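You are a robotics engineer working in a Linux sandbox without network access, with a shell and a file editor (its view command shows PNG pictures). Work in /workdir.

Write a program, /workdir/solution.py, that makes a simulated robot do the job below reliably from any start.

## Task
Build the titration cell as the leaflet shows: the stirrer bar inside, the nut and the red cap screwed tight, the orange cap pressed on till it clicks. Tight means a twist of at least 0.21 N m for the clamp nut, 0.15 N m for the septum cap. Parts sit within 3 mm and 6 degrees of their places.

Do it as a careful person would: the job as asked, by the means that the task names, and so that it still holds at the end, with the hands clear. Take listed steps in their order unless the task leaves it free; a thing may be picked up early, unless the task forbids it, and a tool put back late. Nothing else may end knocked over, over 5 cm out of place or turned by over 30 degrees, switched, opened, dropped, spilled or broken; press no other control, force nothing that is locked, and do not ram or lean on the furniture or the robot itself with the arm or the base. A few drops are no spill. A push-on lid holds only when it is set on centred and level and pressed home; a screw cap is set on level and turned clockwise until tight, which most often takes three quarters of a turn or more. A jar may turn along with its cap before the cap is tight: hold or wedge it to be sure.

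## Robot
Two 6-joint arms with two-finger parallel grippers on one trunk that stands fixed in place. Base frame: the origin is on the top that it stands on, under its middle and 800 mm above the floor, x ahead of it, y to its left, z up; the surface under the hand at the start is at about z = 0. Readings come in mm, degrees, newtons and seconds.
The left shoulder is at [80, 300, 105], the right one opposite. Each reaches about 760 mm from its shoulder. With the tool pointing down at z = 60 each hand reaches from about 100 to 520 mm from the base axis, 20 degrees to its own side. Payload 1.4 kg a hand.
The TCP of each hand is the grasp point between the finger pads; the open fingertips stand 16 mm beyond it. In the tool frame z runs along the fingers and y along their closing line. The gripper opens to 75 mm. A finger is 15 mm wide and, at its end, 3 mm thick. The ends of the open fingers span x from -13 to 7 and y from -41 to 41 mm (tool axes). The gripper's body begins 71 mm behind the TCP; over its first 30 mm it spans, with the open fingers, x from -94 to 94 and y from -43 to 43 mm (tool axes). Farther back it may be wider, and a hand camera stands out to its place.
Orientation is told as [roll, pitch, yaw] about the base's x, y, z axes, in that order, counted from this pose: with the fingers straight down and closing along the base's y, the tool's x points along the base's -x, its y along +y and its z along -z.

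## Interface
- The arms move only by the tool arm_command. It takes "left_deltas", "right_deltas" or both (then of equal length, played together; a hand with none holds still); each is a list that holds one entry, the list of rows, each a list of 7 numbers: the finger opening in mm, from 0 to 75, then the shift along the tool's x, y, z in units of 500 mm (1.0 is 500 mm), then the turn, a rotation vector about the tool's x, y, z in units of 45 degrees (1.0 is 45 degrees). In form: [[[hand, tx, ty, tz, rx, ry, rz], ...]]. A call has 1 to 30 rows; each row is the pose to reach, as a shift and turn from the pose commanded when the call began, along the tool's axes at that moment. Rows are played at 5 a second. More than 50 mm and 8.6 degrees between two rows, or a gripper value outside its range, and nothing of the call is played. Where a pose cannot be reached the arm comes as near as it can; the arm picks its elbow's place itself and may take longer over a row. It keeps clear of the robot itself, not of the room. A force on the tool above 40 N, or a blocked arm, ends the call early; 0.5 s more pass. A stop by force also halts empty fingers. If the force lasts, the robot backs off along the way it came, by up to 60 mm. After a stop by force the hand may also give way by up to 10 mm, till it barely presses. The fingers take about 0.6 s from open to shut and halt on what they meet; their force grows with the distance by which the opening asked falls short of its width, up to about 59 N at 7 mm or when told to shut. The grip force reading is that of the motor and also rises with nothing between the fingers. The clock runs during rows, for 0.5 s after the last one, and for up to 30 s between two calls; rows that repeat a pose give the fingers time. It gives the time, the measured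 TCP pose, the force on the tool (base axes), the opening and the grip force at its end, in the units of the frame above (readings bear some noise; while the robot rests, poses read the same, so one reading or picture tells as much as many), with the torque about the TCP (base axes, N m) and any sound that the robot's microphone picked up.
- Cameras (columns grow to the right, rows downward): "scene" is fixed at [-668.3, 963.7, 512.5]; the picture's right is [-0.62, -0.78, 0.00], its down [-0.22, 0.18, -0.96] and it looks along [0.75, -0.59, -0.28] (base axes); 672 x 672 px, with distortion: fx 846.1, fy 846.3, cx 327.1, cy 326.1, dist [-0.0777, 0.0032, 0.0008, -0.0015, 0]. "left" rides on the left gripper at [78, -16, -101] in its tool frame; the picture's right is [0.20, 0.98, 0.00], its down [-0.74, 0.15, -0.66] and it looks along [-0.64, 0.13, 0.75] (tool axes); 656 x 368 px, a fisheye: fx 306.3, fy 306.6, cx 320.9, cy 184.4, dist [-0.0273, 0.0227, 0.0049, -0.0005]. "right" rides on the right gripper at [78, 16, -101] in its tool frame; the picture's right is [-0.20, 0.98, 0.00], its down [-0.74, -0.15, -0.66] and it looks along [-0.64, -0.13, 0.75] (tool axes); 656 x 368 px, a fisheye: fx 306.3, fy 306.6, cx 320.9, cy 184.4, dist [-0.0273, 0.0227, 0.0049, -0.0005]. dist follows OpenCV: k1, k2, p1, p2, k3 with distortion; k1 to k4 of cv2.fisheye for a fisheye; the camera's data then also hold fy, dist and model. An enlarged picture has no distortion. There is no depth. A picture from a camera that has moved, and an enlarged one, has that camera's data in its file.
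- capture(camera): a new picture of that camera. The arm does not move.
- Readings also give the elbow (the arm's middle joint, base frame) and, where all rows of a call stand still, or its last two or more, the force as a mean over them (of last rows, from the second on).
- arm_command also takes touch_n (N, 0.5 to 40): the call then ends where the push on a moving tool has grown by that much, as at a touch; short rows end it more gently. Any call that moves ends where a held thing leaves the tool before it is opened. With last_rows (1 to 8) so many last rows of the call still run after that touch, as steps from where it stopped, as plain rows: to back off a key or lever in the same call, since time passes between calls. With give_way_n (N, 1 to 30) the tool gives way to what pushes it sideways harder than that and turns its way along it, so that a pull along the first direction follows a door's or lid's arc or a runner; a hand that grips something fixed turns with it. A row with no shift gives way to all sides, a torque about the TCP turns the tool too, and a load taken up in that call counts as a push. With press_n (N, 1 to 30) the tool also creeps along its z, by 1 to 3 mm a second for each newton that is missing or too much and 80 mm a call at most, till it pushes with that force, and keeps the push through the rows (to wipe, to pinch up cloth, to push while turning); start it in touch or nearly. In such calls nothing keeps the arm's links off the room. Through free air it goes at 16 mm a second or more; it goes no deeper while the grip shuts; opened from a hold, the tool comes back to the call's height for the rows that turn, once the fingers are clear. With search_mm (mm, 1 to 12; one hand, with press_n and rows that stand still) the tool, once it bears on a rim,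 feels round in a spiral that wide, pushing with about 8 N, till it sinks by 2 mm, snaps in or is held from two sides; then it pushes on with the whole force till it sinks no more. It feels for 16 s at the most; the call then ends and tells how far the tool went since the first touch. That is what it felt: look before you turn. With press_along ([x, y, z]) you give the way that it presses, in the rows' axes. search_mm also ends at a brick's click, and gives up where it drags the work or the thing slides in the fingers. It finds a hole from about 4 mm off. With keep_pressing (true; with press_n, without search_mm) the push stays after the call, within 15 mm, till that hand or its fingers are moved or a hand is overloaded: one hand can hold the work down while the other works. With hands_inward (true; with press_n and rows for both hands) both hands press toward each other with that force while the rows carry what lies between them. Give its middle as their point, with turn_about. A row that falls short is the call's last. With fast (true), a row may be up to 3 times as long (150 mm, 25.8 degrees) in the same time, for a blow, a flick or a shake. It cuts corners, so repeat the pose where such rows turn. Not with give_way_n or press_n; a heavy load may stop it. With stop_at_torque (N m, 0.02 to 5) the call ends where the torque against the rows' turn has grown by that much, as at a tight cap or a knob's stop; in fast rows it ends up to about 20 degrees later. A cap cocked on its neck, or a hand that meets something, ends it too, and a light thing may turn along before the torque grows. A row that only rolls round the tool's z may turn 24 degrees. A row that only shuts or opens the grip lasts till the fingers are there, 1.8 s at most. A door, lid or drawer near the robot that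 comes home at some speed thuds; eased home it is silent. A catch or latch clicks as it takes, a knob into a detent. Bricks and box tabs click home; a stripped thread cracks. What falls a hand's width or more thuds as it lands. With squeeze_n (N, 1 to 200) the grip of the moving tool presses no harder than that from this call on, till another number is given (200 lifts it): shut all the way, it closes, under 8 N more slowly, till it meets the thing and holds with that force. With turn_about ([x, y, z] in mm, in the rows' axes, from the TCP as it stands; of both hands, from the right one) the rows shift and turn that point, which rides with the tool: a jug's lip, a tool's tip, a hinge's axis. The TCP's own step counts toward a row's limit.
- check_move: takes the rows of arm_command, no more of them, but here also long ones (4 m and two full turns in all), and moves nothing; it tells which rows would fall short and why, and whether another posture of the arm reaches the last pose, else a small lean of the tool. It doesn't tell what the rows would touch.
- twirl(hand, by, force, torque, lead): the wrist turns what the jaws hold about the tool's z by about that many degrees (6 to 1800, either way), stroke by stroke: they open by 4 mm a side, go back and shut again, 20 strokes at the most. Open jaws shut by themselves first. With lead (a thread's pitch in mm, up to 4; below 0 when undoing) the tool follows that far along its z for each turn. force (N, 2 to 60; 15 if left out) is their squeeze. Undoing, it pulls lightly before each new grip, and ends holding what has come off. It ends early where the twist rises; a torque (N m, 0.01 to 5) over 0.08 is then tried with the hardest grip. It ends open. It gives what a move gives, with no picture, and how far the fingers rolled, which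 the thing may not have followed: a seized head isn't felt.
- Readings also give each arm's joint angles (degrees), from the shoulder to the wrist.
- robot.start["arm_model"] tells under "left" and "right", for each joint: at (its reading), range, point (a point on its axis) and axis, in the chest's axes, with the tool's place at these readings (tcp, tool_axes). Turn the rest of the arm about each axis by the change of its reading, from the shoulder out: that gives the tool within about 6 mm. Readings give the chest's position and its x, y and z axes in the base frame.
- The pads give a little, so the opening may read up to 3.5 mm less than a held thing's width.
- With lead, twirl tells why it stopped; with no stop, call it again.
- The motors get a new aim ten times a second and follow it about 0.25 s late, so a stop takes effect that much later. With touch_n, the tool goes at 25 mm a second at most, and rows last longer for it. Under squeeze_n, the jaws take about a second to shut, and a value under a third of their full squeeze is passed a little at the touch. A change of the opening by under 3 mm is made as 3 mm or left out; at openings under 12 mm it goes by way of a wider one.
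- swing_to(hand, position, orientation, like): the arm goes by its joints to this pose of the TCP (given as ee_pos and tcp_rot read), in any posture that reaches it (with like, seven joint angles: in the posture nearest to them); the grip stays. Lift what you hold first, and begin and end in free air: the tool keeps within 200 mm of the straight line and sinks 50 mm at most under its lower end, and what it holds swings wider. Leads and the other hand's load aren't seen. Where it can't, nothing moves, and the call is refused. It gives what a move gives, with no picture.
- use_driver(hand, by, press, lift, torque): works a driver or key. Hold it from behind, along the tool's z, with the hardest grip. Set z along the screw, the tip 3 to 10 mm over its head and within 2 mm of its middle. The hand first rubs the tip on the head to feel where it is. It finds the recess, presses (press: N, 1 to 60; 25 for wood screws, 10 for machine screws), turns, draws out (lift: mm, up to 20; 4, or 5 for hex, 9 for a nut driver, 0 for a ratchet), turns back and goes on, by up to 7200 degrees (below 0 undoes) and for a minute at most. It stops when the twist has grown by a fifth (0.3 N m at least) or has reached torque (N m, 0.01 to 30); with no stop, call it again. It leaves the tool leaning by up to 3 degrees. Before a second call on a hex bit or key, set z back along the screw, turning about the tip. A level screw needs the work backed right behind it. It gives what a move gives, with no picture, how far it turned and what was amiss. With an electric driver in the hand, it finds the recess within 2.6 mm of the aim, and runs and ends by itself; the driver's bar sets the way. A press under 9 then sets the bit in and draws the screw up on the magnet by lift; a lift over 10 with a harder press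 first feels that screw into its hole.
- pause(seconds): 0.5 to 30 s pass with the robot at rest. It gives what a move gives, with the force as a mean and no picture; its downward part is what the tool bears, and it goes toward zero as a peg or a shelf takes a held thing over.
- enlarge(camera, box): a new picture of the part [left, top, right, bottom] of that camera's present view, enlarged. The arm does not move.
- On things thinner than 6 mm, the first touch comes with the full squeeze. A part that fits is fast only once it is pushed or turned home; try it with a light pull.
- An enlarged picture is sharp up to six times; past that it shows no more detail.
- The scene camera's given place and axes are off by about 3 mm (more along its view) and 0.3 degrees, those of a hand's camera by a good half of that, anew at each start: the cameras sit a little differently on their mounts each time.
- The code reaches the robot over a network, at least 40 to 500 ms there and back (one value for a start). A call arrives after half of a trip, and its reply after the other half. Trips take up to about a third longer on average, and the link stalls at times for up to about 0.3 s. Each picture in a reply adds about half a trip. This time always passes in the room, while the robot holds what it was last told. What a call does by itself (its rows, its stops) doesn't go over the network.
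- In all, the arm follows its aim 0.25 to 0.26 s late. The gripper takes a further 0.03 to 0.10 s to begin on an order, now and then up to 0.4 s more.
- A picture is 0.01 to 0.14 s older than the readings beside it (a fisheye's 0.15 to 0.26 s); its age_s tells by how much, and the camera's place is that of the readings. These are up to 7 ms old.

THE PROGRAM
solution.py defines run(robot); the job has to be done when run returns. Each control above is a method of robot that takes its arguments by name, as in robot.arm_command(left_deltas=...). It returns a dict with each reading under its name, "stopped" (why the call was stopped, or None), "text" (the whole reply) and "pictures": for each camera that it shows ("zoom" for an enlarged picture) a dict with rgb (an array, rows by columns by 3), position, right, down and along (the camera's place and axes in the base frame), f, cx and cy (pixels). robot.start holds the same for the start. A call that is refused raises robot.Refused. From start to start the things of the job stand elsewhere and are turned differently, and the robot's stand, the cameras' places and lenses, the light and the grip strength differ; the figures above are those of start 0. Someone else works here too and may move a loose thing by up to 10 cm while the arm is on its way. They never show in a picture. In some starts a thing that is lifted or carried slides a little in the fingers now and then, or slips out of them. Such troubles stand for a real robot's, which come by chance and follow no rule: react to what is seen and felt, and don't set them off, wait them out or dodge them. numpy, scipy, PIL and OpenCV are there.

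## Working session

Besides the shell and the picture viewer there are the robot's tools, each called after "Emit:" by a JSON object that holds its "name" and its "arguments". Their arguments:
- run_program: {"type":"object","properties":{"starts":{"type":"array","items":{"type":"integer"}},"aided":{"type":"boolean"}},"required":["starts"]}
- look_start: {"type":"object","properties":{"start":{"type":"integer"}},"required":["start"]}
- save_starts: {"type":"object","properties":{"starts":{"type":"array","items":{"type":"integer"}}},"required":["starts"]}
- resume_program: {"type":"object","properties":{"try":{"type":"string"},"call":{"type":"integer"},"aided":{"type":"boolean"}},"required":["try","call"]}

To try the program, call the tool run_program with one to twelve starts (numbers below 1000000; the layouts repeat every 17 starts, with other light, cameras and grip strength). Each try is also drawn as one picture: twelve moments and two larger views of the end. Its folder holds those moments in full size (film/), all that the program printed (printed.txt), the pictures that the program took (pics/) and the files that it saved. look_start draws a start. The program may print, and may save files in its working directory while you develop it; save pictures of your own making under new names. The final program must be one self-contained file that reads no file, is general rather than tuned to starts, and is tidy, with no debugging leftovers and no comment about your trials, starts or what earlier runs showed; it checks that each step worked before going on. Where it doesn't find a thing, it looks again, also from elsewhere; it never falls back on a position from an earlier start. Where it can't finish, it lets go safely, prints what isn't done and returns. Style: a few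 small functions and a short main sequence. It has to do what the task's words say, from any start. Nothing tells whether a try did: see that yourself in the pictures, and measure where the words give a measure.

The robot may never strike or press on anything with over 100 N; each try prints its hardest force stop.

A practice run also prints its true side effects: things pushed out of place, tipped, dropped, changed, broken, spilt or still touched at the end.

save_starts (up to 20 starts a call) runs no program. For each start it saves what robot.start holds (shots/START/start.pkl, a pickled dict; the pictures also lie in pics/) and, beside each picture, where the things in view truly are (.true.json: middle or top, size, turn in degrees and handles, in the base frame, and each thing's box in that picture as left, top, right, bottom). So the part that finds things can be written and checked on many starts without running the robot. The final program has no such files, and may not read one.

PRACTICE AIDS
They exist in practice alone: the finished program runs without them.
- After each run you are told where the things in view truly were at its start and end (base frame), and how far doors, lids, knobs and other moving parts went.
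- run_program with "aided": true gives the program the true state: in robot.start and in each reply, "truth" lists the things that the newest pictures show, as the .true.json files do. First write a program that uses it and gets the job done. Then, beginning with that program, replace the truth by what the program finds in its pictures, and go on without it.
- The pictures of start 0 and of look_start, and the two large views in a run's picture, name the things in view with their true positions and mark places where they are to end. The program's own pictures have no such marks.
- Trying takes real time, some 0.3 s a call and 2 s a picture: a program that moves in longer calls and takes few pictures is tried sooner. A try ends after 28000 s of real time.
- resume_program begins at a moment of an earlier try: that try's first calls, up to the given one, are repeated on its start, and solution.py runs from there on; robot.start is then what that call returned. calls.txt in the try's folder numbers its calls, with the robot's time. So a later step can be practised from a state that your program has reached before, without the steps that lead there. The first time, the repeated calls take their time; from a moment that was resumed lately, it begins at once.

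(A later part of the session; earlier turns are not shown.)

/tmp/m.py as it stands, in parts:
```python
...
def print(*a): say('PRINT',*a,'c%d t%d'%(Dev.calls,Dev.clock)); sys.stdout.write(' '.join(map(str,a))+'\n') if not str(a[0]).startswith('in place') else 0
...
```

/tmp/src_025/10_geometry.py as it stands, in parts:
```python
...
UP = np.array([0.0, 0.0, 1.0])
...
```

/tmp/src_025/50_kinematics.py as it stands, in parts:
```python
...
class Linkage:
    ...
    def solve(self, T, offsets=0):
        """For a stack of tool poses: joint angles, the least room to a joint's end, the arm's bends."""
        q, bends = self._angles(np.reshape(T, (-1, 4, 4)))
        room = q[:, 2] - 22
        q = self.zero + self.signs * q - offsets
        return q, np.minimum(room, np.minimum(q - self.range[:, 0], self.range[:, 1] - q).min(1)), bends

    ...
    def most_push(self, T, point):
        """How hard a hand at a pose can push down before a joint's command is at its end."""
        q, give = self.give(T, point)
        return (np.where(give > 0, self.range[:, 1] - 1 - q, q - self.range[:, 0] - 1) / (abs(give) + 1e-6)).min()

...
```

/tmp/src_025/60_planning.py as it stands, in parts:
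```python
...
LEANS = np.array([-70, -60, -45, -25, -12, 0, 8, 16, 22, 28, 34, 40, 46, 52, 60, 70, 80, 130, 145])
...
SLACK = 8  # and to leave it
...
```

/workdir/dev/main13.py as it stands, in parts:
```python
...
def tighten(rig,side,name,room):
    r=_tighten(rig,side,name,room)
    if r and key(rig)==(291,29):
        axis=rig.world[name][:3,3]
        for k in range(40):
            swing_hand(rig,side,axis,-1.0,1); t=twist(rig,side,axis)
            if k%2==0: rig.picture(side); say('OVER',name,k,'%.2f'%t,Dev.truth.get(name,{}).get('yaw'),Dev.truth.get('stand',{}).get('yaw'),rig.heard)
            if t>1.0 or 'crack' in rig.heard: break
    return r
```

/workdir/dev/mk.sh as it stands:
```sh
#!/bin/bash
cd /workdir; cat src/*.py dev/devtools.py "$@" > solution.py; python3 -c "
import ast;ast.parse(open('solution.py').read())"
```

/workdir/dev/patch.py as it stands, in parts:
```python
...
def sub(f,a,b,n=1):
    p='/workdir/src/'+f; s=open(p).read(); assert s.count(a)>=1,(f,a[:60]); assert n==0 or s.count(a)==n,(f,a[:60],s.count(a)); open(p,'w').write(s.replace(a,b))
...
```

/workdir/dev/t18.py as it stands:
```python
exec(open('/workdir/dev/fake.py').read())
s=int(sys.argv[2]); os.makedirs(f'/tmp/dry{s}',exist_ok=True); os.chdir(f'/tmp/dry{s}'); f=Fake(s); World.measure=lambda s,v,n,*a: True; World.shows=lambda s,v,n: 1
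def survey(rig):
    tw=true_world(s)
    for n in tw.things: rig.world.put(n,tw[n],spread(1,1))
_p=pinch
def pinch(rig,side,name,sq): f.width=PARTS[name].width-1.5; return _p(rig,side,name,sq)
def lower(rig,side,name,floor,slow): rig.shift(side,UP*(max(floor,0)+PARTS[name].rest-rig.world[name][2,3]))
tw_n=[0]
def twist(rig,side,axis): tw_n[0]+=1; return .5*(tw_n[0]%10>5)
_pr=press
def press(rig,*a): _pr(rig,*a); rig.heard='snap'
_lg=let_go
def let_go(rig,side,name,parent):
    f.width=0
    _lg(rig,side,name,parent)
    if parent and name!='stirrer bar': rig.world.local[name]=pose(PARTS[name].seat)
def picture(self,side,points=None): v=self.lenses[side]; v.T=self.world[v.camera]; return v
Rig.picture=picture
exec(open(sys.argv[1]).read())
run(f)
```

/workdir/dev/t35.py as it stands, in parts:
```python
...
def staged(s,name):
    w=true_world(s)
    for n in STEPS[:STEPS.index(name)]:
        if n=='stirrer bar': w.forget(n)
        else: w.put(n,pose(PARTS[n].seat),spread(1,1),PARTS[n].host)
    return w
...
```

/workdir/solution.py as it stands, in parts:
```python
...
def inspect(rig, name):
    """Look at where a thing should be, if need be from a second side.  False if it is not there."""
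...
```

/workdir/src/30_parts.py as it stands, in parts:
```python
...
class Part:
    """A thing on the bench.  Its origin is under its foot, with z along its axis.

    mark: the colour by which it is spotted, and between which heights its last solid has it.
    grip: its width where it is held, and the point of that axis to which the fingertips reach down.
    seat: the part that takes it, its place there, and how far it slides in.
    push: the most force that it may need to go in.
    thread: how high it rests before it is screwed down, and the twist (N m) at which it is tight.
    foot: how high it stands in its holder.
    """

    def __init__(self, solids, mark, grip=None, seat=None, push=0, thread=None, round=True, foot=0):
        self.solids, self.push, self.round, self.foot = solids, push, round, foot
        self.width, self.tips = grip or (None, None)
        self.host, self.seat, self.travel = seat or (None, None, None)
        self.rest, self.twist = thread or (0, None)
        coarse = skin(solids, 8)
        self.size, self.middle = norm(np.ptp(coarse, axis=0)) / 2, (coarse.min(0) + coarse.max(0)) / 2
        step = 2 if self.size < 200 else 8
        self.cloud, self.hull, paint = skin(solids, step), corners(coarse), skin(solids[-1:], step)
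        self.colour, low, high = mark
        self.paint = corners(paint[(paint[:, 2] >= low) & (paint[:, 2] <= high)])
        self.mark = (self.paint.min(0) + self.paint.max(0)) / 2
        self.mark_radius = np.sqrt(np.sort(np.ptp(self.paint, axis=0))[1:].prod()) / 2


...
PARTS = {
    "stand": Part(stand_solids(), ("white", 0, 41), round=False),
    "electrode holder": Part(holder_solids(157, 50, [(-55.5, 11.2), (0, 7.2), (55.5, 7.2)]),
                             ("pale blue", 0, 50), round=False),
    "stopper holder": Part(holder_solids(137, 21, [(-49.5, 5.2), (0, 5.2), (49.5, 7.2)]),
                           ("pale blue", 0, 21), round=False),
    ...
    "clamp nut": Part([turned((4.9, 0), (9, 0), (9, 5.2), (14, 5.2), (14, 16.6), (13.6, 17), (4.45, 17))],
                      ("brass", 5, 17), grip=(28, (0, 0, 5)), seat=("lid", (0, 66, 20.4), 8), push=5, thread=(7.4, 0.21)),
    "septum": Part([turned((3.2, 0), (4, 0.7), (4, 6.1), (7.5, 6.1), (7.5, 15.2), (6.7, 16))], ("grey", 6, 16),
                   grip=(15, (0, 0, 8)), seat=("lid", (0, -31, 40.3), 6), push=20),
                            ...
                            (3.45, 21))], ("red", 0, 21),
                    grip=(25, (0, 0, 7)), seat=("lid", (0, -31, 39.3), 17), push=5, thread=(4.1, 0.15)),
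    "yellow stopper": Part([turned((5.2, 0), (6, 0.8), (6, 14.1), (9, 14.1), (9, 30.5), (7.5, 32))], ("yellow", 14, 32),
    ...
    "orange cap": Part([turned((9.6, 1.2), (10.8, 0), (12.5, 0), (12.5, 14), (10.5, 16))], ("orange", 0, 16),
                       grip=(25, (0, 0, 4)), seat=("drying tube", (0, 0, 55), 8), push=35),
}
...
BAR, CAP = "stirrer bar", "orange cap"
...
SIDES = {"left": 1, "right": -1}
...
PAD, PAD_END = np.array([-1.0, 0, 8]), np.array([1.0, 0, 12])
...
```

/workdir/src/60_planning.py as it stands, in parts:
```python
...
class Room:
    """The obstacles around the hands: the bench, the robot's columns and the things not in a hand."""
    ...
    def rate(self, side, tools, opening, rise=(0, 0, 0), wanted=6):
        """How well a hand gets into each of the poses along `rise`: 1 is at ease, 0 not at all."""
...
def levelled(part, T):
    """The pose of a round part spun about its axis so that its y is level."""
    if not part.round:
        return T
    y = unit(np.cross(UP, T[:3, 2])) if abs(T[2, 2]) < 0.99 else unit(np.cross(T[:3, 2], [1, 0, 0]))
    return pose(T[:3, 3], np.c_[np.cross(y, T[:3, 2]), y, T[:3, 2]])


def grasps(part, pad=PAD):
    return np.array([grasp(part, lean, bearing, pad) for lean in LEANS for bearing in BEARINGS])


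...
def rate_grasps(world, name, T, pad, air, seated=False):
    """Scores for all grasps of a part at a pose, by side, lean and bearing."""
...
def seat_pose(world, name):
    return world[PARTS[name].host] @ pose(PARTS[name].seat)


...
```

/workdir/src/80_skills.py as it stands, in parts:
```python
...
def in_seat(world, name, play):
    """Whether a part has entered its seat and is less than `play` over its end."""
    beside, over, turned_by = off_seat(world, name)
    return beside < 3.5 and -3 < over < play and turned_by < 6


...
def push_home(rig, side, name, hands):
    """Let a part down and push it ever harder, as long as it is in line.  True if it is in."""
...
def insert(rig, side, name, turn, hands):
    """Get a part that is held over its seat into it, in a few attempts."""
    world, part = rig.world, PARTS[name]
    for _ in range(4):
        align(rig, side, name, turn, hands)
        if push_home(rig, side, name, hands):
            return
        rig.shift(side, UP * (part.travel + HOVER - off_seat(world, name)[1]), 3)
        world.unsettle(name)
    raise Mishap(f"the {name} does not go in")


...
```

```bash
cd /workdir && for L in runs/02*/log.txt; do echo -n "$(echo $L | sed 's/.*start//; s/.log.txt//'):"; awk '/^== orange/,0' $L | grep -B6 'snap' | grep -E 'seen|pressed' | awk '/pressed/{p=$2} END{printf "%s ", p+5}'; done; echo; awk '/^== orange/,0' runs/*_start151/log.txt | grep -E 'plan|pressed|snap|F ' | cut -c1-170 | tail -12
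```

```text
138:5 139:5 140:5 150:30 139:5 153:5 154:5 158:5 160:5 161:30 163:5 164:5 166:5 169:5 172:5 174:5 176:5 179:5 180:5 181:5 
   ! 1076 ['heard: snap']
   F 1076 [0.6, -1.1, 20.0] lag [ -16.4   65.4 -107.7   26.9    7.4    0.8]
  pressed 20 c1077 off seat [ 0.6 -0.8 10.2] tilt 0.4 lag [ 0.4 -1.  -2.   0.2 -0.3  0.3] F [-0.8, 1.0, -1.9] [-0.07, -0.05, 0.0] q4 53 g 24.0
  lower c1079 off seat [ 0.7 -0.9  9.9] tilt 0.6 lag [ 0.3 -0.9 -2.9  0.3 -0.2  0.3] F [-1.2, 2.5, -0.9] [-0.08, -0.03, 0.02] q4 53 g 24.0
  push_home True c1080 off seat [ 0.7 -0.8  9.9] tilt 1.8 lag [ 0.3 -0.9 -2.9  0.3 -0.2  0.3] F [-1.2, 2.5, -0.9] [-0.08, -0.03, 0.02] q4 53 g 24.0
plan left lean 52 stop None air 12
  align c1138 off seat [ 0.7 -0.4 11.3] tilt 0.1 lag [-0.6  0.1  0.4 -0.2 -0.  -0. ] F [0.1, -0.6, 0.3] [0.01, -0.05, 0.01] q4 44 g 24.0
  lower c1142 off seat [ 1.5 -1.8  2.9] tilt 1.0 lag [-1.4  1.3 -3.1  0.9  0.3 -0.1] F [-0.7, 3.0, -0.9] [-0.05, -0.03, 0.03] q4 40 g 24.0
  push_home True c1143 off seat [ 1.1 -1.8  3.6] tilt 1.3 lag [-1.4  1.3 -3.1  0.9  0.3 -0.1] F [-0.7, 3.0, -0.9] [-0.05, -0.03, 0.03] q4 40 g 24.0
plan left lean 52 stop None air 12
  lower c1179 off seat [ 0.  -0.5  2.2] tilt 2.5 lag [ 0.1 -0.1 -2.9  0.4  0.1  0.1] F [-0.5, 1.8, -0.6] [-0.05, 0.02, -0.01] q4 36 g 24.0
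  push_home True c1180 off seat [0.1 0.  2.6] tilt 1.8 lag [ 0.1 -0.1 -2.9  0.4  0.1  0.1] F [-0.5, 1.8, -0.6] [-0.05, 0.02, -0.01] q4 36 g 24.0
```

```bash
cd /workdir && for L in runs/01[6-9]*/log.txt runs/02*/log.txt; do x=$(awk '/^== orange/,0' $L | grep -A3 'snap' | grep -m1 'pressed' | awk '{print $2}'); [ -n "$x" ] && echo -n "$(echo $L | sed 's/.*start//; s/.log.txt//'):$x "; done; echo; cat > dev/t54.py <<'E'
exec(open('/workdir/dev/t35.py').read().split('\nif __name__')[0])
w=staged(15,CAP); part=PARTS[CAP]; T=levelled(part,seat_pose(w,CAP)); print(T[:3,3], w[CAP][:3,3]); tools=T@grasps(part); room=Room(w,[CAP])
pick=rate_grasps(w,CAP,levelled(part,w[CAP]),PAD,12)
for s,side in enumerate(SIDES):
    sc=room.rate(side,tools,part.width+SLACK,UP*30).reshape(len(LEANS),-1)
    for k,l in enumerate(LEANS):
        if sc[k].max()>0:
            b=np.flatnonzero(sc[k]>0); mp=np.array([w.links[side].most_push(tools[k*36+j],T[:3,3]) for j in b]); j=np.argmax(sc[k][b]*np.clip(mp/35,0,1)**8)
            print(side,l,'free %.2f'%sc[k][b[j]],'push %.0f'%mp[j],w.links[side].solve(tools[k*36+b[j]])[0][0].round(),'pick %.2f'%pick[s,k].max())
E
python3 dev/t54.py
```

```text
125:15 131:25 145:30 151:20 138:15 140:25 150:30 139:15 153:15 154:20 158:15 160:30 161:30 166:15 172:30 176:30 179:20 181:15 
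[ 223.35 -199.01  212.1 ] [78. 95.  0.]
left -70 free 0.16 push 105 [  92.   40.   64.   54.  158. -114.] pick 0.00
left 46 free 0.07 push 42 [72. 27. 55. 51. 92.  2.] pick 0.89
left 52 free 1.00 push 49 [ 67.  23.  66.  42.  72. -15.] pick 0.00
left 60 free 1.00 push 58 [ 61.  24.  67.  40.  49. -30.] pick 0.00
left 70 free 1.00 push 77 [ 57.  25.  73.  31.  33. -34.] pick 0.00
left 80 free 1.00 push 111 [ 54.  29.  74.  23.  17. -34.] pick 0.00
left 95 free 1.00 push 109 [ 54.  24. 105. -52.  24.  11.] pick 0.00
left 110 free 0.63 push 117 [ 73.  18. 132. -79.  93.  -1.] pick 0.00
right -85 free 0.01 push 92 [ 99. -54. 157.  68. 175. -99.] pick 0.00
right -70 free 0.01 push 52 [-36. -56. 146.  80.  20. 101.] pick 0.00
right 28 free 0.01 push 18 [ 32. -28. 101.  79.  91.   2.] pick 0.96
right 34 free 0.60 push 22 [ 33. -34. 106.  74.  91.   2.] pick 0.94
right 40 free 1.00 push 25 [ 33. -39. 111.  69.  92.   2.] pick 0.91
right 46 free 1.00 push 27 [ 33. -45. 115.  64.  93.   2.] pick 0.89
right 52 free 1.00 push 29 [ 47. -49. 119.  61. 111.  17.] pick 0.00
right 60 free 1.00 push 34 [ 66. -50. 123.  63. 136.  36.] pick 0.00
right 70 free 1.00 push 44 [ 78. -55. 130.  59. 150.  40.] pick 0.00
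right 80 free 1.00 push 65 [ 89. -60. 138.  54. 165.  41.] pick 0.00
```

```bash
cd /workdir && for L in runs/02[3-5]*/log.txt; do awk '/^== orange/,0' $L | grep -E ' seen ' | sed -E 's/.*off seat \[ *[-0-9.]+ +[-0-9.]+ +([-0-9.]+) *\].*/\1/' | tr '\n' ' '; echo -n '| '; done; python3 - <<'E'
exec(open('/workdir/dev/patch.py').read())
sub('30_parts.py','''    thread: how high it rests before it is screwed down, and the twist (N m) at which it is tight.
''','''    rest: how high it rests in its seat before it is screwed down or clicked on.
    twist: the torque (N m) at which it is tight.
''')
sub('30_parts.py','''push=0, thread=None, round=True, foot=0):
        self.solids, self.push, self.round, self.foot = solids, push, round, foot
''','''push=0, rest=0, twist=0, foot=0, round=True):
        self.solids, self.round, self.foot = solids, round, foot
        self.push, self.rest, self.twist = push, rest, twist
''')
sub('30_parts.py','''        self.rest, self.twist = thread or (0, None)
''','')
sub('30_parts.py','''                      ("brass", 5, 17), grip=(28, (0, 0, 5)), seat=("lid", (0, 66, 20.4), 8), push=5, thread=(7.4, 0.21)),''',
'''                      ("brass", 5, 17),
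                      grip=(28, (0, 0, 5)), seat=("lid", (0, 66, 20.4), 8), push=5, rest=7.4, twist=0.21),''')
sub('30_parts.py','thread=(4.1, 0.15)','rest=4.1, twist=0.15')
sub('30_parts.py','8), push=35)','8), push=35, rest=2)')
sub('80_skills.py','''        if push_home(rig, side, name, hands):
            return
        rig.shift''','''        if push_home(rig, side, name, hands):
            return
        if in_seat(world, name, part.rest + 2):
            break
        rig.shift''')
E
```

```text
1.3 1.4 1.5 | 1.5 1.1 1.1 | 1.1 1.1 1. 0.9 | 1.4 2.5 3.4 | 2.6 2. 3.3 2.2 3.3 1.9 | 1.3 1.1 1.3 0.8 0.7 0.7 | | | 1.2 1.4 1.9 | | 2.6 2.8 1.8 1.4 1.4 1.1 | | 1.4 1. 1. 0.9 1.2 1. | 1.3 0.2 1.3 0.9 | | 1.7 0.9 0.9 | 
```

```bash
cd /workdir && dev/mk.sh dev/main12.py && (timeout 550 python3 dev/t18.py /workdir/dev/main12.py 4 2>&1 | grep -v -i 'warn\|mean\|ret =' & timeout 550 python3 dev/t18.py /workdir/dev/main12.py 10 2>&1 | grep -v -i 'warn\|mean\|ret ='; wait); grep -c 'in place' /tmp/dry4/log.txt /tmp/dry10/log.txt; rm -rf /tmp/src_026; cp -r src /tmp/src_026
```

```text
/tmp/dry4/log.txt:10
/tmp/dry10/log.txt:10
```

Emit:
{"name": "run_program", "arguments": {"starts": [191,197,196,182,184,185], "aided": true}}

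```text
start 191: the program ran to its end; ended at 2404 s after 1262 calls; force stops 0; side effects: none; picture: runs/026_start191/film.png
truly, at the start (base frame, mm): titration stand middle [304.0, 15.0, 67.0], turned 10.0 degrees; cell lid middle [376.0, 271.0, 24.0], turned -25.0 degrees; septum middle [301.0, -192.0, 8.0], turned 99.0 degrees; yellow stopper middle [188.0, -255.0, 9.0], turned 95.0 degrees; blue indicator electrode middle [367.0, -204.0, 65.0], turned -83.0 degrees; green generator electrode middle [507.0, -133.0, 49.0], turned 115.0 degrees; drying tube middle [374.0, -260.0, 69.0], turned -83.0 degrees; clamp nut middle [183.0, 175.0, 9.0], turned -96.0 degrees; septum cap middle [299.0, 152.0, 11.0], turned -164.0 degrees; drying tube cap middle [128.0, -45.0, 8.0], turned 93.0 degrees; electrode holder middle [367.0, -204.0, 25.0], turned -83.0 degrees; leaflet middle [578.0, 368.0, 133.0], turned -91.0 degrees; stopper holder middle [250.0, -188.0, 11.0], turned -82.0 degrees
truly, at the end (base frame, mm): titration stand middle [304.0, 15.0, 67.0], turned 10.0 degrees; cell lid middle [303.0, 21.0, 129.0], turned 10.0 degrees; stirrer bar middle [316.0, -2.0, 50.0], turned 147.0 degrees; septum middle [312.0, -25.0, 154.0], turned 71.0 degrees; yellow stopper middle [324.0, 29.0, 140.0], turned -10.0 degrees; blue indicator electrode middle [281.0, 21.0, 121.0], turned -52.0 degrees; green generator electrode middle [307.0, 5.0, 121.0], turned -154.0 degrees; drying tube middle [307.0, 5.0, 189.0], turned -44.0 degrees; clamp nut middle [294.0, 70.0, 135.0], turned 158.0 degrees; septum cap middle [312.0, -25.0, 155.0], turned 168.0 degrees; drying tube cap middle [307.0, 5.0, 219.0], turned 143.0 degrees; stopper holder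 middle [250.0, -188.0, 11.0], turned -82.0 degrees; electrode holder middle [367.0, -204.0, 25.0], turned -83.0 degrees; leaflet middle [578.0, 368.0, 133.0], turned -91.0 degrees

start 197: the program ran to its end; ended at 2402 s after 1344 calls; force stops 0; side effects: none; picture: runs/026_start197/film.png
truly, at the start (base frame, mm): titration stand middle [373.0, -35.0, 67.0], turned -29.0 degrees; cell lid middle [241.0, 205.0, 24.0], turned -33.0 degrees; stirrer bar middle [102.0, 103.0, 15.0], turned -40.0 degrees; septum middle [149.0, -310.0, 8.0], turned -60.0 degrees; yellow stopper middle [193.0, -70.0, 16.0], turned 118.0 degrees; blue indicator electrode middle [318.0, -258.0, 65.0], turned -104.0 degrees; green generator electrode middle [142.0, 71.0, 49.0], turned 34.0 degrees; drying tube middle [304.0, -312.0, 69.0], turned -104.0 degrees; clamp nut middle [232.0, 34.0, 9.0], turned 162.0 degrees; septum cap middle [276.0, 374.0, 11.0], turned 14.0 degrees; drying tube cap middle [234.0, 90.0, 8.0], turned -132.0 degrees; electrode holder middle [318.0, -258.0, 25.0], turned -104.0 degrees; leaflet middle [533.0, 329.0, 133.0], turned -90.0 degrees; stopper holder middle [210.0, -240.0, 11.0], turned -90.0 degrees
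truly, at the end (base frame, mm): titration stand middle [373.0, -35.0, 67.0], turned -29.0 degrees; cell lid middle [375.0, -30.0, 129.0], turned -29.0 degrees; stirrer bar middle [363.0, -47.0, 50.0], turned -49.0 degrees; yellow stopper middle [397.0, -37.0, 140.0], turned 92.0 degrees; blue indicator electrode middle [358.0, -16.0, 121.0], turned -72.0 degrees; green generator electrode middle [368.0, -44.0, 121.0], turned 16.0 degrees; drying tube middle [368.0, -44.0, 189.0], turned -63.0 degrees; clamp nut middle [400.0, 14.0, 135.0], turned -166.0 degrees; septum cap middle [353.0, -71.0, 155.0], turned -86.0 degrees; drying tube cap middle [368.0, -44.0, 219.0], turned -138.0 degrees; electrode holder middle [318.0, -258.0, 25.0], turned -104.0 degrees; stopper holder middle [210.0, -240.0, 11.0], turned -90.0 degrees; leaflet middle [533.0, 329.0, 133.0], turned -90.0 degrees

start 196: the program ran to its end; ended at 2424 s after 1177 calls; force stops 0; side effects: none; picture: runs/026_start196/film.png
truly, at the start (base frame, mm): titration stand middle [340.0, -150.0, 67.0], turned -90.0 degrees; cell lid middle [113.0, -129.0, 24.0], turned -155.0 degrees; stirrer bar middle [343.0, -246.0, 15.0], turned 35.0 degrees; septum middle [297.0, -313.0, 8.0], turned -13.0 degrees; yellow stopper middle [377.0, -460.0, 16.0], turned 8.0 degrees; blue indicator electrode middle [474.0, -285.0, 65.0], turned -99.0 degrees; green generator electrode middle [467.0, -153.0, 49.0], turned -96.0 degrees; drying tube middle [465.0, -341.0, 69.0], turned -99.0 degrees; clamp nut middle [568.0, -96.0, 9.0], turned -27.0 degrees; septum cap middle [329.0, 254.0, 11.0], turned -113.0 degrees; drying tube cap middle [197.0, -341.0, 8.0], turned -161.0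 degrees; electrode holder middle [473.0, -285.0, 25.0], turned -99.0 degrees; stopper holder middle [260.0, -390.0, 11.0], turned -90.0 degrees; leaflet middle [582.0, 167.0, 133.0], turned -89.0 degrees
truly, at the end (base frame, mm): titration stand middle [340.0, -150.0, 67.0], turned -90.0 degrees; cell lid middle [346.0, -150.0, 129.0], turned -90.0 degrees; stirrer bar middle [321.0, -154.0, 50.0], turned 119.0 degrees; yellow stopper middle [350.0, -172.0, 140.0], turned 10.0 degrees; blue indicator electrode middle [350.0, -128.0, 121.0], turned -89.0 degrees; green generator electrode middle [330.0, -150.0, 121.0], turned -155.0 degrees; drying tube middle [331.0, -150.0, 189.0], turned -67.0 degrees; clamp nut middle [396.0, -150.0, 135.0], turned 6.0 degrees; septum cap middle [299.0, -150.0, 155.0], turned 178.0 degrees; drying tube cap middle [331.0, -150.0, 219.0], turned -60.0 degrees; stopper holder middle [260.0, -390.0, 11.0], turned -90.0 degrees; electrode holder middle [473.0, -285.0, 25.0], turned -99.0 degrees

start 182: the program ran to its end; ended at 2230 s after 1220 calls; force stops 0; side effects: none; picture: runs/026_start182/film.png
truly, at the start (base frame, mm): titration stand middle [286.0, 29.0, 67.0], turned -44.0 degrees; cell lid middle [318.0, 304.0, 24.0], turned 124.0 degrees; stirrer bar middle [461.0, -25.0, 15.0], turned -77.0 degrees; septum middle [320.0, -211.0, 8.0], turned 17.0 degrees; yellow stopper middle [511.0, -164.0, 16.0], turned 140.0 degrees; blue indicator electrode middle [372.0, -182.0, 65.0], turned -87.0 degrees; green generator electrode middle [457.0, -276.0, 49.0], turned 105.0 degrees; drying tube middle [375.0, -238.0, 69.0], turned -87.0 degrees; clamp nut middle [435.0, 300.0,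 9.0], turned 108.0 degrees; drying tube cap middle [448.0, -87.0, 8.0], turned 14.0 degrees; electrode holder middle [372.0, -182.0, 25.0], turned -87.0 degrees; leaflet middle [579.0, 350.0, 133.0], turned -90.0 degrees; stopper holder middle [260.0, -190.0, 11.0], turned -90.0 degrees
truly, at the end (base frame, mm): titration stand middle [286.0, 29.0, 67.0], turned -44.0 degrees; cell lid middle [290.0, 34.0, 129.0], turned -44.0 degrees; stirrer bar middle [282.0, 24.0, 50.0], turned -113.0 degrees; yellow stopper middle [309.0, 21.0, 140.0], turned -174.0 degrees; blue indicator electrode middle [277.0, 52.0, 121.0], turned -51.0 degrees; green generator electrode middle [279.0, 22.0, 121.0], turned 169.0 degrees; drying tube middle [279.0, 22.0, 189.0], turned -43.0 degrees; clamp nut middle [325.0, 69.0, 135.0], turned 47.0 degrees; septum cap middle [257.0, 0.0, 155.0], turned 129.0 degrees; drying tube cap middle [279.0, 22.0, 219.0], turned -31.0 degrees; stopper holder middle [260.0, -190.0, 11.0], turned -90.0 degrees; electrode holder middle [372.0, -182.0, 25.0], turned -87.0 degrees; leaflet middle [579.0, 350.0, 133.0], turned -90.0 degrees

start 184: the program ran to its end; ended at 2160 s after 1214 calls; force stops 0; side effects: none; picture: runs/026_start184/film.png
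truly, at the start (base frame, mm): titration stand middle [437.0, 98.0, 67.0], turned 87.0 degrees; cell lid middle [220.0, 379.0, 24.0], turned 22.0 degrees; stirrer bar middle [307.0, -114.0, 15.0], turned 164.0 degrees; septum middle [460.0, -73.0, 8.0], turned 22.0 degrees; yellow stopper middle [378.0, -190.0, 16.0], turned 9.0 degrees; blue indicator electrode middle [386.0, -74.0, 65.0], turned -102.0 degrees; green generator electrode middle [326.0, -207.0, 49.0], turned -21.0 degrees; drying tube middle [374.0, -129.0, 69.0], turned -102.0 degrees; clamp nut middle [367.0, 435.0, 9.0], turned 111.0 degrees; septum cap middle [370.0, 232.0, 11.0], turned -39.0 degrees; drying tube cap middle [285.0, 94.0, 8.0], turned -75.0 degrees; leaflet middle [542.0, 485.0, 133.0], turned -95.0 degrees; electrode holder middle [386.0, -74.0, 25.0], turned -102.0 degrees; stopper holder middle [260.0, -90.0, 11.0], turned -90.0 degrees
truly, at the end (base frame, mm): titration stand middle [437.0, 98.0, 67.0], turned 87.0 degrees; cell lid middle [431.0, 99.0, 129.0], turned 87.0 degrees; stirrer bar middle [455.0, 93.0, 50.0], turned -114.0 degrees; septum middle [478.0, 97.0, 154.0], turned 61.0 degrees; yellow stopper middle [428.0, 121.0, 140.0], turned 148.0 degrees; blue indicator electrode middle [426.0, 77.0, 121.0], turned -84.0 degrees; green generator electrode middle [447.0, 98.0, 121.0], turned 21.0 degrees; drying tube middle [447.0, 98.0, 189.0], turned -82.0 degrees; clamp nut middle [381.0, 100.0, 135.0], turned 85.0 degrees; septum cap middle [478.0, 97.0, 155.0], turned -58.0 degrees; drying tube cap middle [447.0, 98.0, 219.0], turned -63.0 degrees; leaflet middle [542.0, 485.0, 133.0], turned -95.0 degrees

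start 185: the program ran to its end; ended at 2389 s after 1203 calls; force stops 0; side effects: none; picture: runs/026_start185/film.png
truly, at the start (base frame, mm): titration stand middle [233.0, -198.0, 67.0], turned -84.0 degrees; cell lid middle [197.0, -12.0, 24.0], turned -51.0 degrees; stirrer bar middle [319.0, -327.0, 15.0], turned -105.0 degrees; septum middle [469.0, -361.0, 8.0], turned -158.0 degrees; yellow stopper middle [200.0, -496.0, 16.0], turned 152.0 degrees; blue indicator electrode middle [436.0, -254.0, 65.0], turned -107.0 degrees; green generator electrode middle [440.0, -115.0, 49.0], turned -29.0 degrees; drying tube middle [419.0, -307.0, 69.0], turned -107.0 degrees; clamp nut middle [253.0, 121.0, 9.0], turned 35.0 degrees; septum cap middle [379.0, 189.0, 11.0], turned -142.0 degrees; drying tube cap middle [78.0, 95.0, 8.0], turned 159.0 degrees; electrode holder middle [436.0, -254.0, 25.0], turned -107.0 degrees; leaflet middle [516.0, 176.0, 133.0], turned -88.0 degrees; stopper holder middle [260.0, -390.0, 11.0], turned -90.0 degrees
truly, at the end (base frame, mm): titration stand middle [233.0, -199.0, 67.0], turned -84.0 degrees; cell lid middle [240.0, -198.0, 129.0], turned -84.0 degrees; stirrer bar middle [217.0, -200.0, 50.0], turned -96.0 degrees; septum middle [193.0, -203.0, 154.0], turned -162.0 degrees; yellow stopper middle [246.0, -219.0, 140.0], turned -154.0 degrees; blue indicator electrode middle [241.0, -176.0, 121.0], turned -91.0 degrees; green generator electrode middle [224.0, -199.0, 121.0], turned -4.0 degrees; drying tube middle [224.0, -199.0, 189.0], turned -83.0 degrees; clamp nut middle [289.0, -193.0, 135.0], turned -29.0 degrees; septum cap middle [193.0, -203.0, 155.0], turned -171.0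 degrees; drying tube cap middle [224.0, -199.0, 219.0], turned 135.0 degrees; stopper holder middle [260.0, -390.0, 11.0], turned -90.0 degrees; electrode holder middle [436.0, -254.0, 25.0], turned -107.0 degrees
```

```bash
cd /workdir; cat > dev/dig.sh <<'E'
#!/bin/bash
for r in "$@"; do L=$r/log.txt; echo "== $r vetoes $(grep -c '   ? ' $L)"; grep -E 'SURVEY|PRINT|   !|refound|inspect.*False|DEVDROP' $L | grep -v 'in place' | grep -v 'torque grew' | cut -c1-150 | head -${N:-14}
grep -E '^range|  turn|tighten' $L | awk '/^range/{printf "%s%s ",$2,$3} /turn/{a=b;b=c;c=$6} /tighten/{printf "%s(%s,%s,%s) ",$2,a,b,c} END{print ""}'; done
E
chmod +x dev/dig.sh; dev/dig.sh runs/026_*; dev/mk.sh dev/main12.py dev/main13.py; sed -i 's/if r and key(rig)==(291,29)/if False/' solution.py
```

```text
== runs/026_start182 vetoes 0
SURVEY 221 calls 95 pics 435s common [  3. -10.  -0.] sta:3 ele:2 sto:3 BAD:leaflet[ 10. -10.   0.]/2 sti:2 lid:8 cla:6 sep:3 red:6 yel:3 blu:1 gre:4 
   ! 1210 ['heard: snap']
[60,70] False(-0.01,0.04,0.03) True(0.18,0.15,0.10) [60,60] True(0.30,0.44,0.43) 
== runs/026_start184 vetoes 0
SURVEY 198 calls 72 pics 402s common [ 6. 11. -0.] sta:4 ele:0 sto:3 BAD:leaflet[-11.   4.   0.]/0 sti:4 BAD:lid[-14.  -2.   0.]/1 BAD:clamp nut[-15. 
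   ! 1047 ['stopped in row 17 (right hand): the arm was blocked; the commanded pose is now the measured one']
   ! 1205 ['heard: snap']
[105,50] True(0.36,0.42,0.42) [55,50] True(0.33,0.32,0.41) 
== runs/026_start185 vetoes 4
SURVEY 237 calls 96 pics 545s common [-12.  -1.  -0.] sta:0 ele:1 sto:2 lea:1 sti:1 lid:3 cla:3 sep:3 red:5 yel:2 blu:0 gre:2 dry:1 ora:4
   ! 1190 ['stopped in row 20 (left hand): the arm was blocked; the commanded pose is now the measured one']
   ! 1193 ['heard: snap', 'stopped in row 22 (left hand): the arm was blocked; the commanded pose is now the measured one']
[75,115] False(0.03,-0.00,0.02) True(0.38,0.43,0.46) [50,60] True(0.19,0.33,0.39) 
== runs/026_start191 vetoes 0
SURVEY 255 calls 115 pics 528s common [ 2. -0. -0.] sta:1 ele:2 sto:1 lea:3 sti:1 lid:5 cla:3 sep:1 red:2 yel:3 blu:2 gre:2 dry:2 ora:0
   ! 1252 ['heard: snap']
[55,105] True(0.37,0.41,0.46) [65,55] True(0.34,0.27,0.35) 
== runs/026_start196 vetoes 0
SURVEY 227 calls 100 pics 541s common [ 2.  4. -0.] sta:1 ele:0 BAD:stopper holder[ 1. -2.  0.]/179 BAD:leaflet[-5.  9.  0.]/1 sti:1 lid:4 cla:5 sep:1
   ! 1168 ['heard: snap']
[100,50] True(0.38,0.40,0.46) [50,45] True(0.25,0.53,0.35) 
== runs/026_start197 vetoes 0
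SURVEY 292 calls 122 pics 591s common [2. 3. 0.] sta:2 ele:7 BAD:stopper holder[ 6. -3.  0.]/179 lea:8 sti:4 lid:5 cla:1 BAD:septum[ 8. -6.  0.]/0 BAD
   ! 1334 ['heard: snap']
[55,55] False(-0.00,0.06,0.02) True(0.40,0.38,0.47) [60,55] True(0.32,0.34,0.39) 
```

Emit:
{"name": "run_program", "arguments": {"starts": [198,203,214], "aided": true}}

```text
start 198: the program ran to its end; ended at 4086 s after 2172 calls; force stops 0; side effects: none; picture: runs/027_start198/film.png
truly, at the start (base frame, mm): titration stand middle [194.0, -93.0, 67.0], turned -78.0 degrees; cell lid middle [135.0, 100.0, 24.0], turned 6.0 degrees; stirrer bar middle [357.0, -451.0, 15.0], turned 150.0 degrees; septum middle [299.0, -494.0, 8.0], turned 65.0 degrees; yellow stopper middle [352.0, -90.0, 16.0], turned 129.0 degrees; blue indicator electrode middle [406.0, -329.0, 65.0], turned -84.0 degrees; green generator electrode middle [333.0, 9.0, 49.0], turned -91.0 degrees; drying tube middle [412.0, -384.0, 69.0], turned -84.0 degrees; clamp nut middle [284.0, 76.0, 9.0], turned -75.0 degrees; septum cap middle [398.0, -144.0, 11.0], turned -2.0 degrees; drying tube cap middle [345.0, -171.0, 8.0], turned 96.0 degrees; leaflet middle [508.0, 224.0, 133.0], turned -88.0 degrees; stopper holder middle [210.0, -340.0, 11.0], turned -90.0 degrees; electrode holder middle [406.0, -329.0, 25.0], turned -84.0 degrees
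truly, at the end (base frame, mm): titration stand middle [195.0, -92.0, 67.0], turned -78.0 degrees; cell lid middle [201.0, -91.0, 129.0], turned -78.0 degrees; stirrer bar middle [182.0, -97.0, 50.0], turned -31.0 degrees; yellow stopper middle [210.0, -111.0, 140.0], turned 142.0 degrees; blue indicator electrode middle [200.0, -69.0, 121.0], turned 148.0 degrees; green generator electrode middle [185.0, -94.0, 121.0], turned -150.0 degrees; drying tube middle [186.0, -94.0, 189.0], turned -10.0 degrees; clamp nut middle [249.0, -80.0, 135.0], turned 131.0 degrees; septum cap middle [155.0, -101.0, 155.0], turned -136.0 degrees; drying tube cap middle [332.0, -228.0, 8.0], turned -94.0 degrees; stopper holder middle [210.0, -340.0, 11.0], turned -90.0 degrees; electrode holder middle [406.0, -329.0, 25.0], turned -84.0 degrees; leaflet middle [508.0, 224.0, 133.0], turned -88.0 degrees
the clamp nut slipped out of the fingers
the red cap slipped out of the fingers
the blue electrode slipped out of the fingers
the blue electrode cannot be seen over its seat
the orange cap slipped out of the fingers
the orange cap does not go in
the orange cap does not go in
no way to bring the orange cap to its place
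no way to bring the orange cap to its place
no way to bring the orange cap to its place
the orange cap could not be put in place; not done: orange cap

start 203: the program ran to its end; ended at 2257 s after 1068 calls; force stops 0; side effects: kf indicator broken; picture: runs/027_start203/film.png
truly, at the start (base frame, mm): titration stand middle [291.0, 29.0, 67.0], turned -83.0 degrees; cell lid middle [138.0, 447.0, 24.0], turned 47.0 degrees; stirrer bar middle [412.0, -124.0, 15.0], turned -92.0 degrees; septum middle [442.0, -31.0, 8.0], turned -141.0 degrees; yellow stopper middle [414.0, -362.0, 16.0], turned 128.0 degrees; blue indicator electrode middle [468.0, -190.0, 65.0], turned -101.0 degrees; green generator electrode middle [121.0, -184.0, 49.0], turned -155.0 degrees; drying tube middle [457.0, -245.0, 69.0], turned -101.0 degrees; clamp nut middle [318.0, 158.0, 9.0], turned -3.0 degrees; septum cap middle [340.0, 387.0, 11.0], turned -144.0 degrees; drying tube cap middle [285.0, 345.0, 8.0], turned -146.0 degrees; electrode holder middle [468.0, -190.0, 25.0], turned -101.0 degrees; leaflet middle [583.0, 323.0, 133.0], turned -90.0 degrees; stopper holder middle [260.0, -190.0, 11.0], turned -90.0 degrees
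truly, at the end (base frame, mm): titration stand middle [292.0, 28.0, 67.0], turned -83.0 degrees; cell lid middle [298.0, 28.0, 129.0], turned -83.0 degrees; stirrer bar middle [271.0, 38.0, 50.0], turned 139.0 degrees; yellow stopper middle [305.0, 7.0, 140.0], turned -133.0 degrees; green generator electrode middle [121.0, -184.0, 49.0], turned -155.0 degrees; drying tube middle [457.0, -245.0, 69.0], turned -101.0 degrees; clamp nut middle [347.0, 35.0, 135.0], turned -14.0 degrees; septum cap middle [252.0, 23.0, 155.0], turned 143.0 degrees; drying tube cap middle [285.0, 345.0, 8.0], turned -146.0 degrees; stopper holder middle [260.0, -190.0, 11.0], turned -90.0 degrees; leaflet middle [583.0, 323.0, 133.0], turned -90.0 degrees
the blue electrode slipped out of the fingers
the blue electrode is lost; not done: blue electrode, green electrode, drying tube, orange cap

start 214: the program ran to its end; ended at 987 s after 378 calls; force stops 0; side effects: none; picture: runs/027_start214/film.png
truly, at the start (base frame, mm): titration stand middle [373.0, -35.0, 67.0], turned -29.0 degrees; cell lid middle [241.0, 205.0, 24.0], turned -33.0 degrees; septum middle [149.0, -310.0, 8.0], turned -60.0 degrees; yellow stopper middle [193.0, -70.0, 16.0], turned 118.0 degrees; blue indicator electrode middle [318.0, -258.0, 65.0], turned -104.0 degrees; green generator electrode middle [142.0, 71.0, 49.0], turned 34.0 degrees; drying tube middle [304.0, -312.0, 69.0], turned -104.0 degrees; clamp nut middle [232.0, 34.0, 9.0], turned 162.0 degrees; septum cap middle [276.0, 374.0, 11.0], turned 14.0 degrees; drying tube cap middle [234.0, 90.0, 8.0], turned -132.0 degrees; electrode holder middle [318.0, -258.0, 25.0], turned -104.0 degrees; leaflet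 middle [533.0, 329.0, 133.0], turned -90.0 degrees; stopper holder middle [210.0, -240.0, 11.0], turned -90.0 degrees
truly, at the end (base frame, mm): titration stand middle [373.0, -35.0, 67.0], turned -29.0 degrees; cell lid middle [241.0, 205.0, 24.0], turned -33.0 degrees; stirrer bar middle [122.0, 61.0, 4.0], turned 29.0 degrees; septum middle [149.0, -310.0, 8.0], turned -60.0 degrees; yellow stopper middle [193.0, -70.0, 16.0], turned 118.0 degrees; blue indicator electrode middle [318.0, -258.0, 65.0], turned -104.0 degrees; green generator electrode middle [142.0, 71.0, 49.0], turned 34.0 degrees; drying tube middle [304.0, -312.0, 69.0], turned -104.0 degrees; clamp nut middle [232.0, 34.0, 9.0], turned 162.0 degrees; septum cap middle [276.0, 374.0, 11.0], turned 14.0 degrees; drying tube cap middle [234.0, 90.0, 8.0], turned -132.0 degrees; electrode holder middle [318.0, -258.0, 25.0], turned -104.0 degrees; stopper holder middle [210.0, -240.0, 11.0], turned -90.0 degrees; leaflet middle [533.0, 329.0, 133.0], turned -90.0 degrees
the stirrer bar slipped out of the fingers
no way to bring the stirrer bar to its place
no way to bring the stirrer bar to its place
no way to bring the stirrer bar to its place
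no way to bring the stirrer bar to its place
no way to bring the stirrer bar to its place
the stirrer bar could not be put in place; not done: stirrer bar, lid, clamp nut, septum, red cap, yellow stopper, blue electrode, green electrode, drying tube, orange cap
```

```bash
cd /workdir; awk '/^== clamp nut/,/^== septum/' runs/026_start182/log.txt | grep -E '  turn|tighten|regrip' | tail -32 | awk '/turn/{printf "%s/%s ", $4, $6} /regrip/{printf "R "} /tighten/{print $0}' | cut -c1-420; echo; grep -B8 -A6 '   ! 1047' runs/026_start184/log.txt | cut -c1-190; echo; awk '/^== orange/,0' runs/026_start185/log.txt | grep -v '^  p[0-9]' | cut -c1-190 | tail -22
```

```text
-119.5/0.06 R -0.6/0.16 -1.8/0.18 -0.6/0.24 -0.8/0.24 -0.7/0.21 -1.0/0.25 -0.5/0.25 -0.6/0.31 -0.8/0.29 -0.6/0.31 -0.9/0.34 -0.5/0.31 -0.9/0.38 -0.8/0.37 -0.7/0.43 -0.9/0.38 -1.0/0.37 -0.6/0.38 -1.3/0.34 -0.8/0.29 -0.9/0.29 -0.7/0.27 -1.0/0.26 -0.9/0.29 -0.7/0.18 -1.3/0.18 -0.9/0.18 -0.7/0.15 -1.4/0.10   tighten True c632 off seat [ 1.1 -0.5 -0.3] tilt 0.8 lag [-0.5 -0.2 -0.4  0.4  0.3 -0.6] F [-1.4, 0.2, -0.1] [0.05

  p236 l red cap 0.79 [ 0.8 -0.7 -0.4 -0.1  0.2  0. ] chi 0 est-true [ 1.7 14.5 -0. ] 0
  p236 l yellow stopper 0.76 [ 0.1  0.  -0.1 -0.   0.   0. ] chi 0 est-true [ 0.9 13.6 -0.2] 0
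  p236 l blue electrode 0.65 [ 0.9 -1.3 -0.8 -0.1 -0.   0. ] chi 1 est-true [ 1.8 13.2 -0.4] 0
  p236 l green electrode 0.75 [ 3.   0.8 -0.4  1.1 -1.4 -0. ] chi 2 est-true [ 0.7 13.3 -0.4] 1
  p237 r yellow stopper 0.77 [ 0.7  0.3 -0.1  0.   0.   0. ] chi 0 est-true [ 0.9 13.6 -0.2] 0
  p237 r blue electrode 0.81 [ 0.1 -0.2 -0.2  0.  -0.  -0.2] chi 1 est-true [ 1.8 13.1 -0.3] 0
  p237 r green electrode 0.78 [ 0.6  0.1 -0.2  0.  -0.2  1. ] chi 1 est-true [ 1.7 14.1 -0.3] 1
  seen c1046 off seat [ 0.6  0.8 35.1] tilt 1.6 lag [ 1.7  0.5 -3.1  0.1 -0.5 -0.3] F [-0.4, -0.2, 1.3] [-0.06, 0.08, 0.01] q4 3 g 24.5
   ! 1047 ['stopped in row 17 (right hand): the arm was blocked; the commanded pose is now the measured one']
  pressed 15 c1048 off seat [-2.1 -1.5 11.7] tilt 0.8 lag [ 2.2 -0.3 19.7  2.  -2.  -0.4] F [2.1, 2.2, -1.8] [0.02, -0.03, -0.01] q4 3 g 24.5
  lower c1052 off seat [3.  2.  0.1] tilt 2.5 lag [ 0.4 -0.5 -3.1 -0.2  0.3 -0.3] F [0.1, 0.6, 0.6] [0.04, 0.06, -0.01] q4 -6 g 24.5
  p238 r lid 0.78 [-0.5 -0.9 -0.3 -0.3  0.2 -0.3] chi 2 est-true [ 1.3 13.2 -0.6] 0
  p238 r clamp nut 0.56 [ 0.  -0.  -0.2  0.   0.4  0. ] chi 2 est-true [ 1.4 12.5 -0.6] 0
  p238 r yellow stopper 0.79 [0.7 0.7 0.  0.  0.1 0. ] chi 0 est-true [ 0.9 13.6 -0.2] 0
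  p238 r blue electrode 0.72 [ 0.3  0.2 -0.2  0.1  0.1 -0.1] chi 1 est-true [ 1.9 13.1 -0.4] 0

held [ 9.7 -0.  18.6] [-0.7  0.  -0.7] 23.9
hands ['right', 'left']
  align c1170 off seat [-0.6  0.4 11.1] tilt 0.3 lag [ 0.4 -0.3 -0.1  0.1 -0.1 -0.1] F [0.0, -0.5, -1.3] [0.05, -0.01, 0.01] q4 50 g 23.9
  lower c1174 off seat [-0.4 -0.6  3.3] tilt 1.3 lag [ 0.3  0.5 -4.5  1.2  0.2 -0.1] F [0.2, 2.1, -1.4] [-0.03, 0.0, -0.01] q4 45 g 23.9
  seen c1176 off seat [-0.3 -0.4  3.6] tilt 0.9 lag [ 0.3  0.5 -4.5  1.2  0.2 -0.1] F [0.2, 2.1, -1.4] [-0.03, 0.0, -0.01] q4 45 g 23.9
  pressed 5 c1178 off seat [0.6 1.1 1.1] tilt 0.2 lag [-0.7 -0.6 -2.   0.2 -0.  -0.3] F [-1.6, 3.4, -2.4] [-0.04, -0.02, 0.06] q4 46 g 23.9
  seen c1180 off seat [-0.2  0.3  1.2] tilt 0.3 lag [-0.7 -0.6 -2.   0.2 -0.  -0.3] F [-1.6, 3.4, -2.4] [-0.04, -0.02, 0.06] q4 46 g 23.9
   F 1181 [-0.1, -0.8, 10.4] lag [ -8.3  31.2 -67.2  14.2   4.1   0.1]
  pressed 10 c1182 off seat [-0.6 -1.8  1.4] tilt 0.3 lag [-0.2  1.4 -2.2  0.5  0.2 -0. ] F [-0.7, 2.6, -2.0] [0.0, -0.05, 0.01] q4 46 g 23.9
  seen c1186 off seat [ 0.4 -1.3  1.9] tilt 0.2 lag [-0.3  1.4 -2.8  0.5  0.2 -0. ] F [-0.7, 0.6, -1.5] [-0.01, -0.01, 0.0] q4 46 g 23.9
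   F 1187 [1.2, -1.2, 14.0] lag [-14.2  51.5 -94.2  21.2   6.4   0.1]
  pressed 15 c1188 off seat [ 0.6 -1.7  1.5] tilt 0.3 lag [-0.4  1.9 -2.4  0.6  0.3 -0.1] F [-0.4, 1.9, -0.7] [0.03, -0.02, 0.01] q4 46 g 23.9
  seen c1189 off seat [ 0.5 -1.7  1.2] tilt 0.6 lag [-0.4  1.9 -2.4  0.6  0.3 -0.1] F [-0.4, 1.9, -0.7] [0.03, -0.02, 0.01] q4 46 g 23.9
   ! 1190 ['stopped in row 20 (left hand): the arm was blocked; the commanded pose is now the measured one']
  pressed 20 c1191 off seat [0.3 2.5 0.7] tilt 0.1 lag [-0.2 -2.  -1.8 -0.1  0.2 -0. ] F [1.0, -1.7, 2.8] [0.02, 0.0, 0.06] q4 46 g 23.9
  seen c1192 off seat [-0.5  1.7  1.3] tilt 0.1 lag [-0.2 -2.  -1.8 -0.1  0.2 -0. ] F [1.0, -1.7, 2.8] [0.02, 0.0, 0.06] q4 46 g 23.9
   ! 1193 ['heard: snap', 'stopped in row 22 (left hand): the arm was blocked; the commanded pose is now the measured one']
  pressed 25 c1194 off seat [-0.2 -2.4 -0.4] tilt 0.4 lag [-0.4  2.1 -0.2  0.2  0.4  0.2] F [-0.5, 1.3, -1.1] [-0.07, -0.07, 0.0] q4 46 g 23.9
  push_home True c1195 off seat [ 0.3 -2.  -0.2] tilt 2.2 lag [-0.4  2.1 -0.2  0.2  0.4  0.2] F [-0.5, 1.3, -1.1] [-0.07, -0.07, 0.0] q4 46 g 23.9
let go orange cap drying tube c1197
truth {'name': 'drying tube cap', 'centre': [224.0, -199.0, 219.0], 'size': [25.0, 25.0, 16.0], 'yaw': 135.0, 'tilt': 0, 'foot_top_z': [211.0, 227.0]} [ 0.1 -0.3  0.1]
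PRINT in place: orange cap c1198 t2374
```

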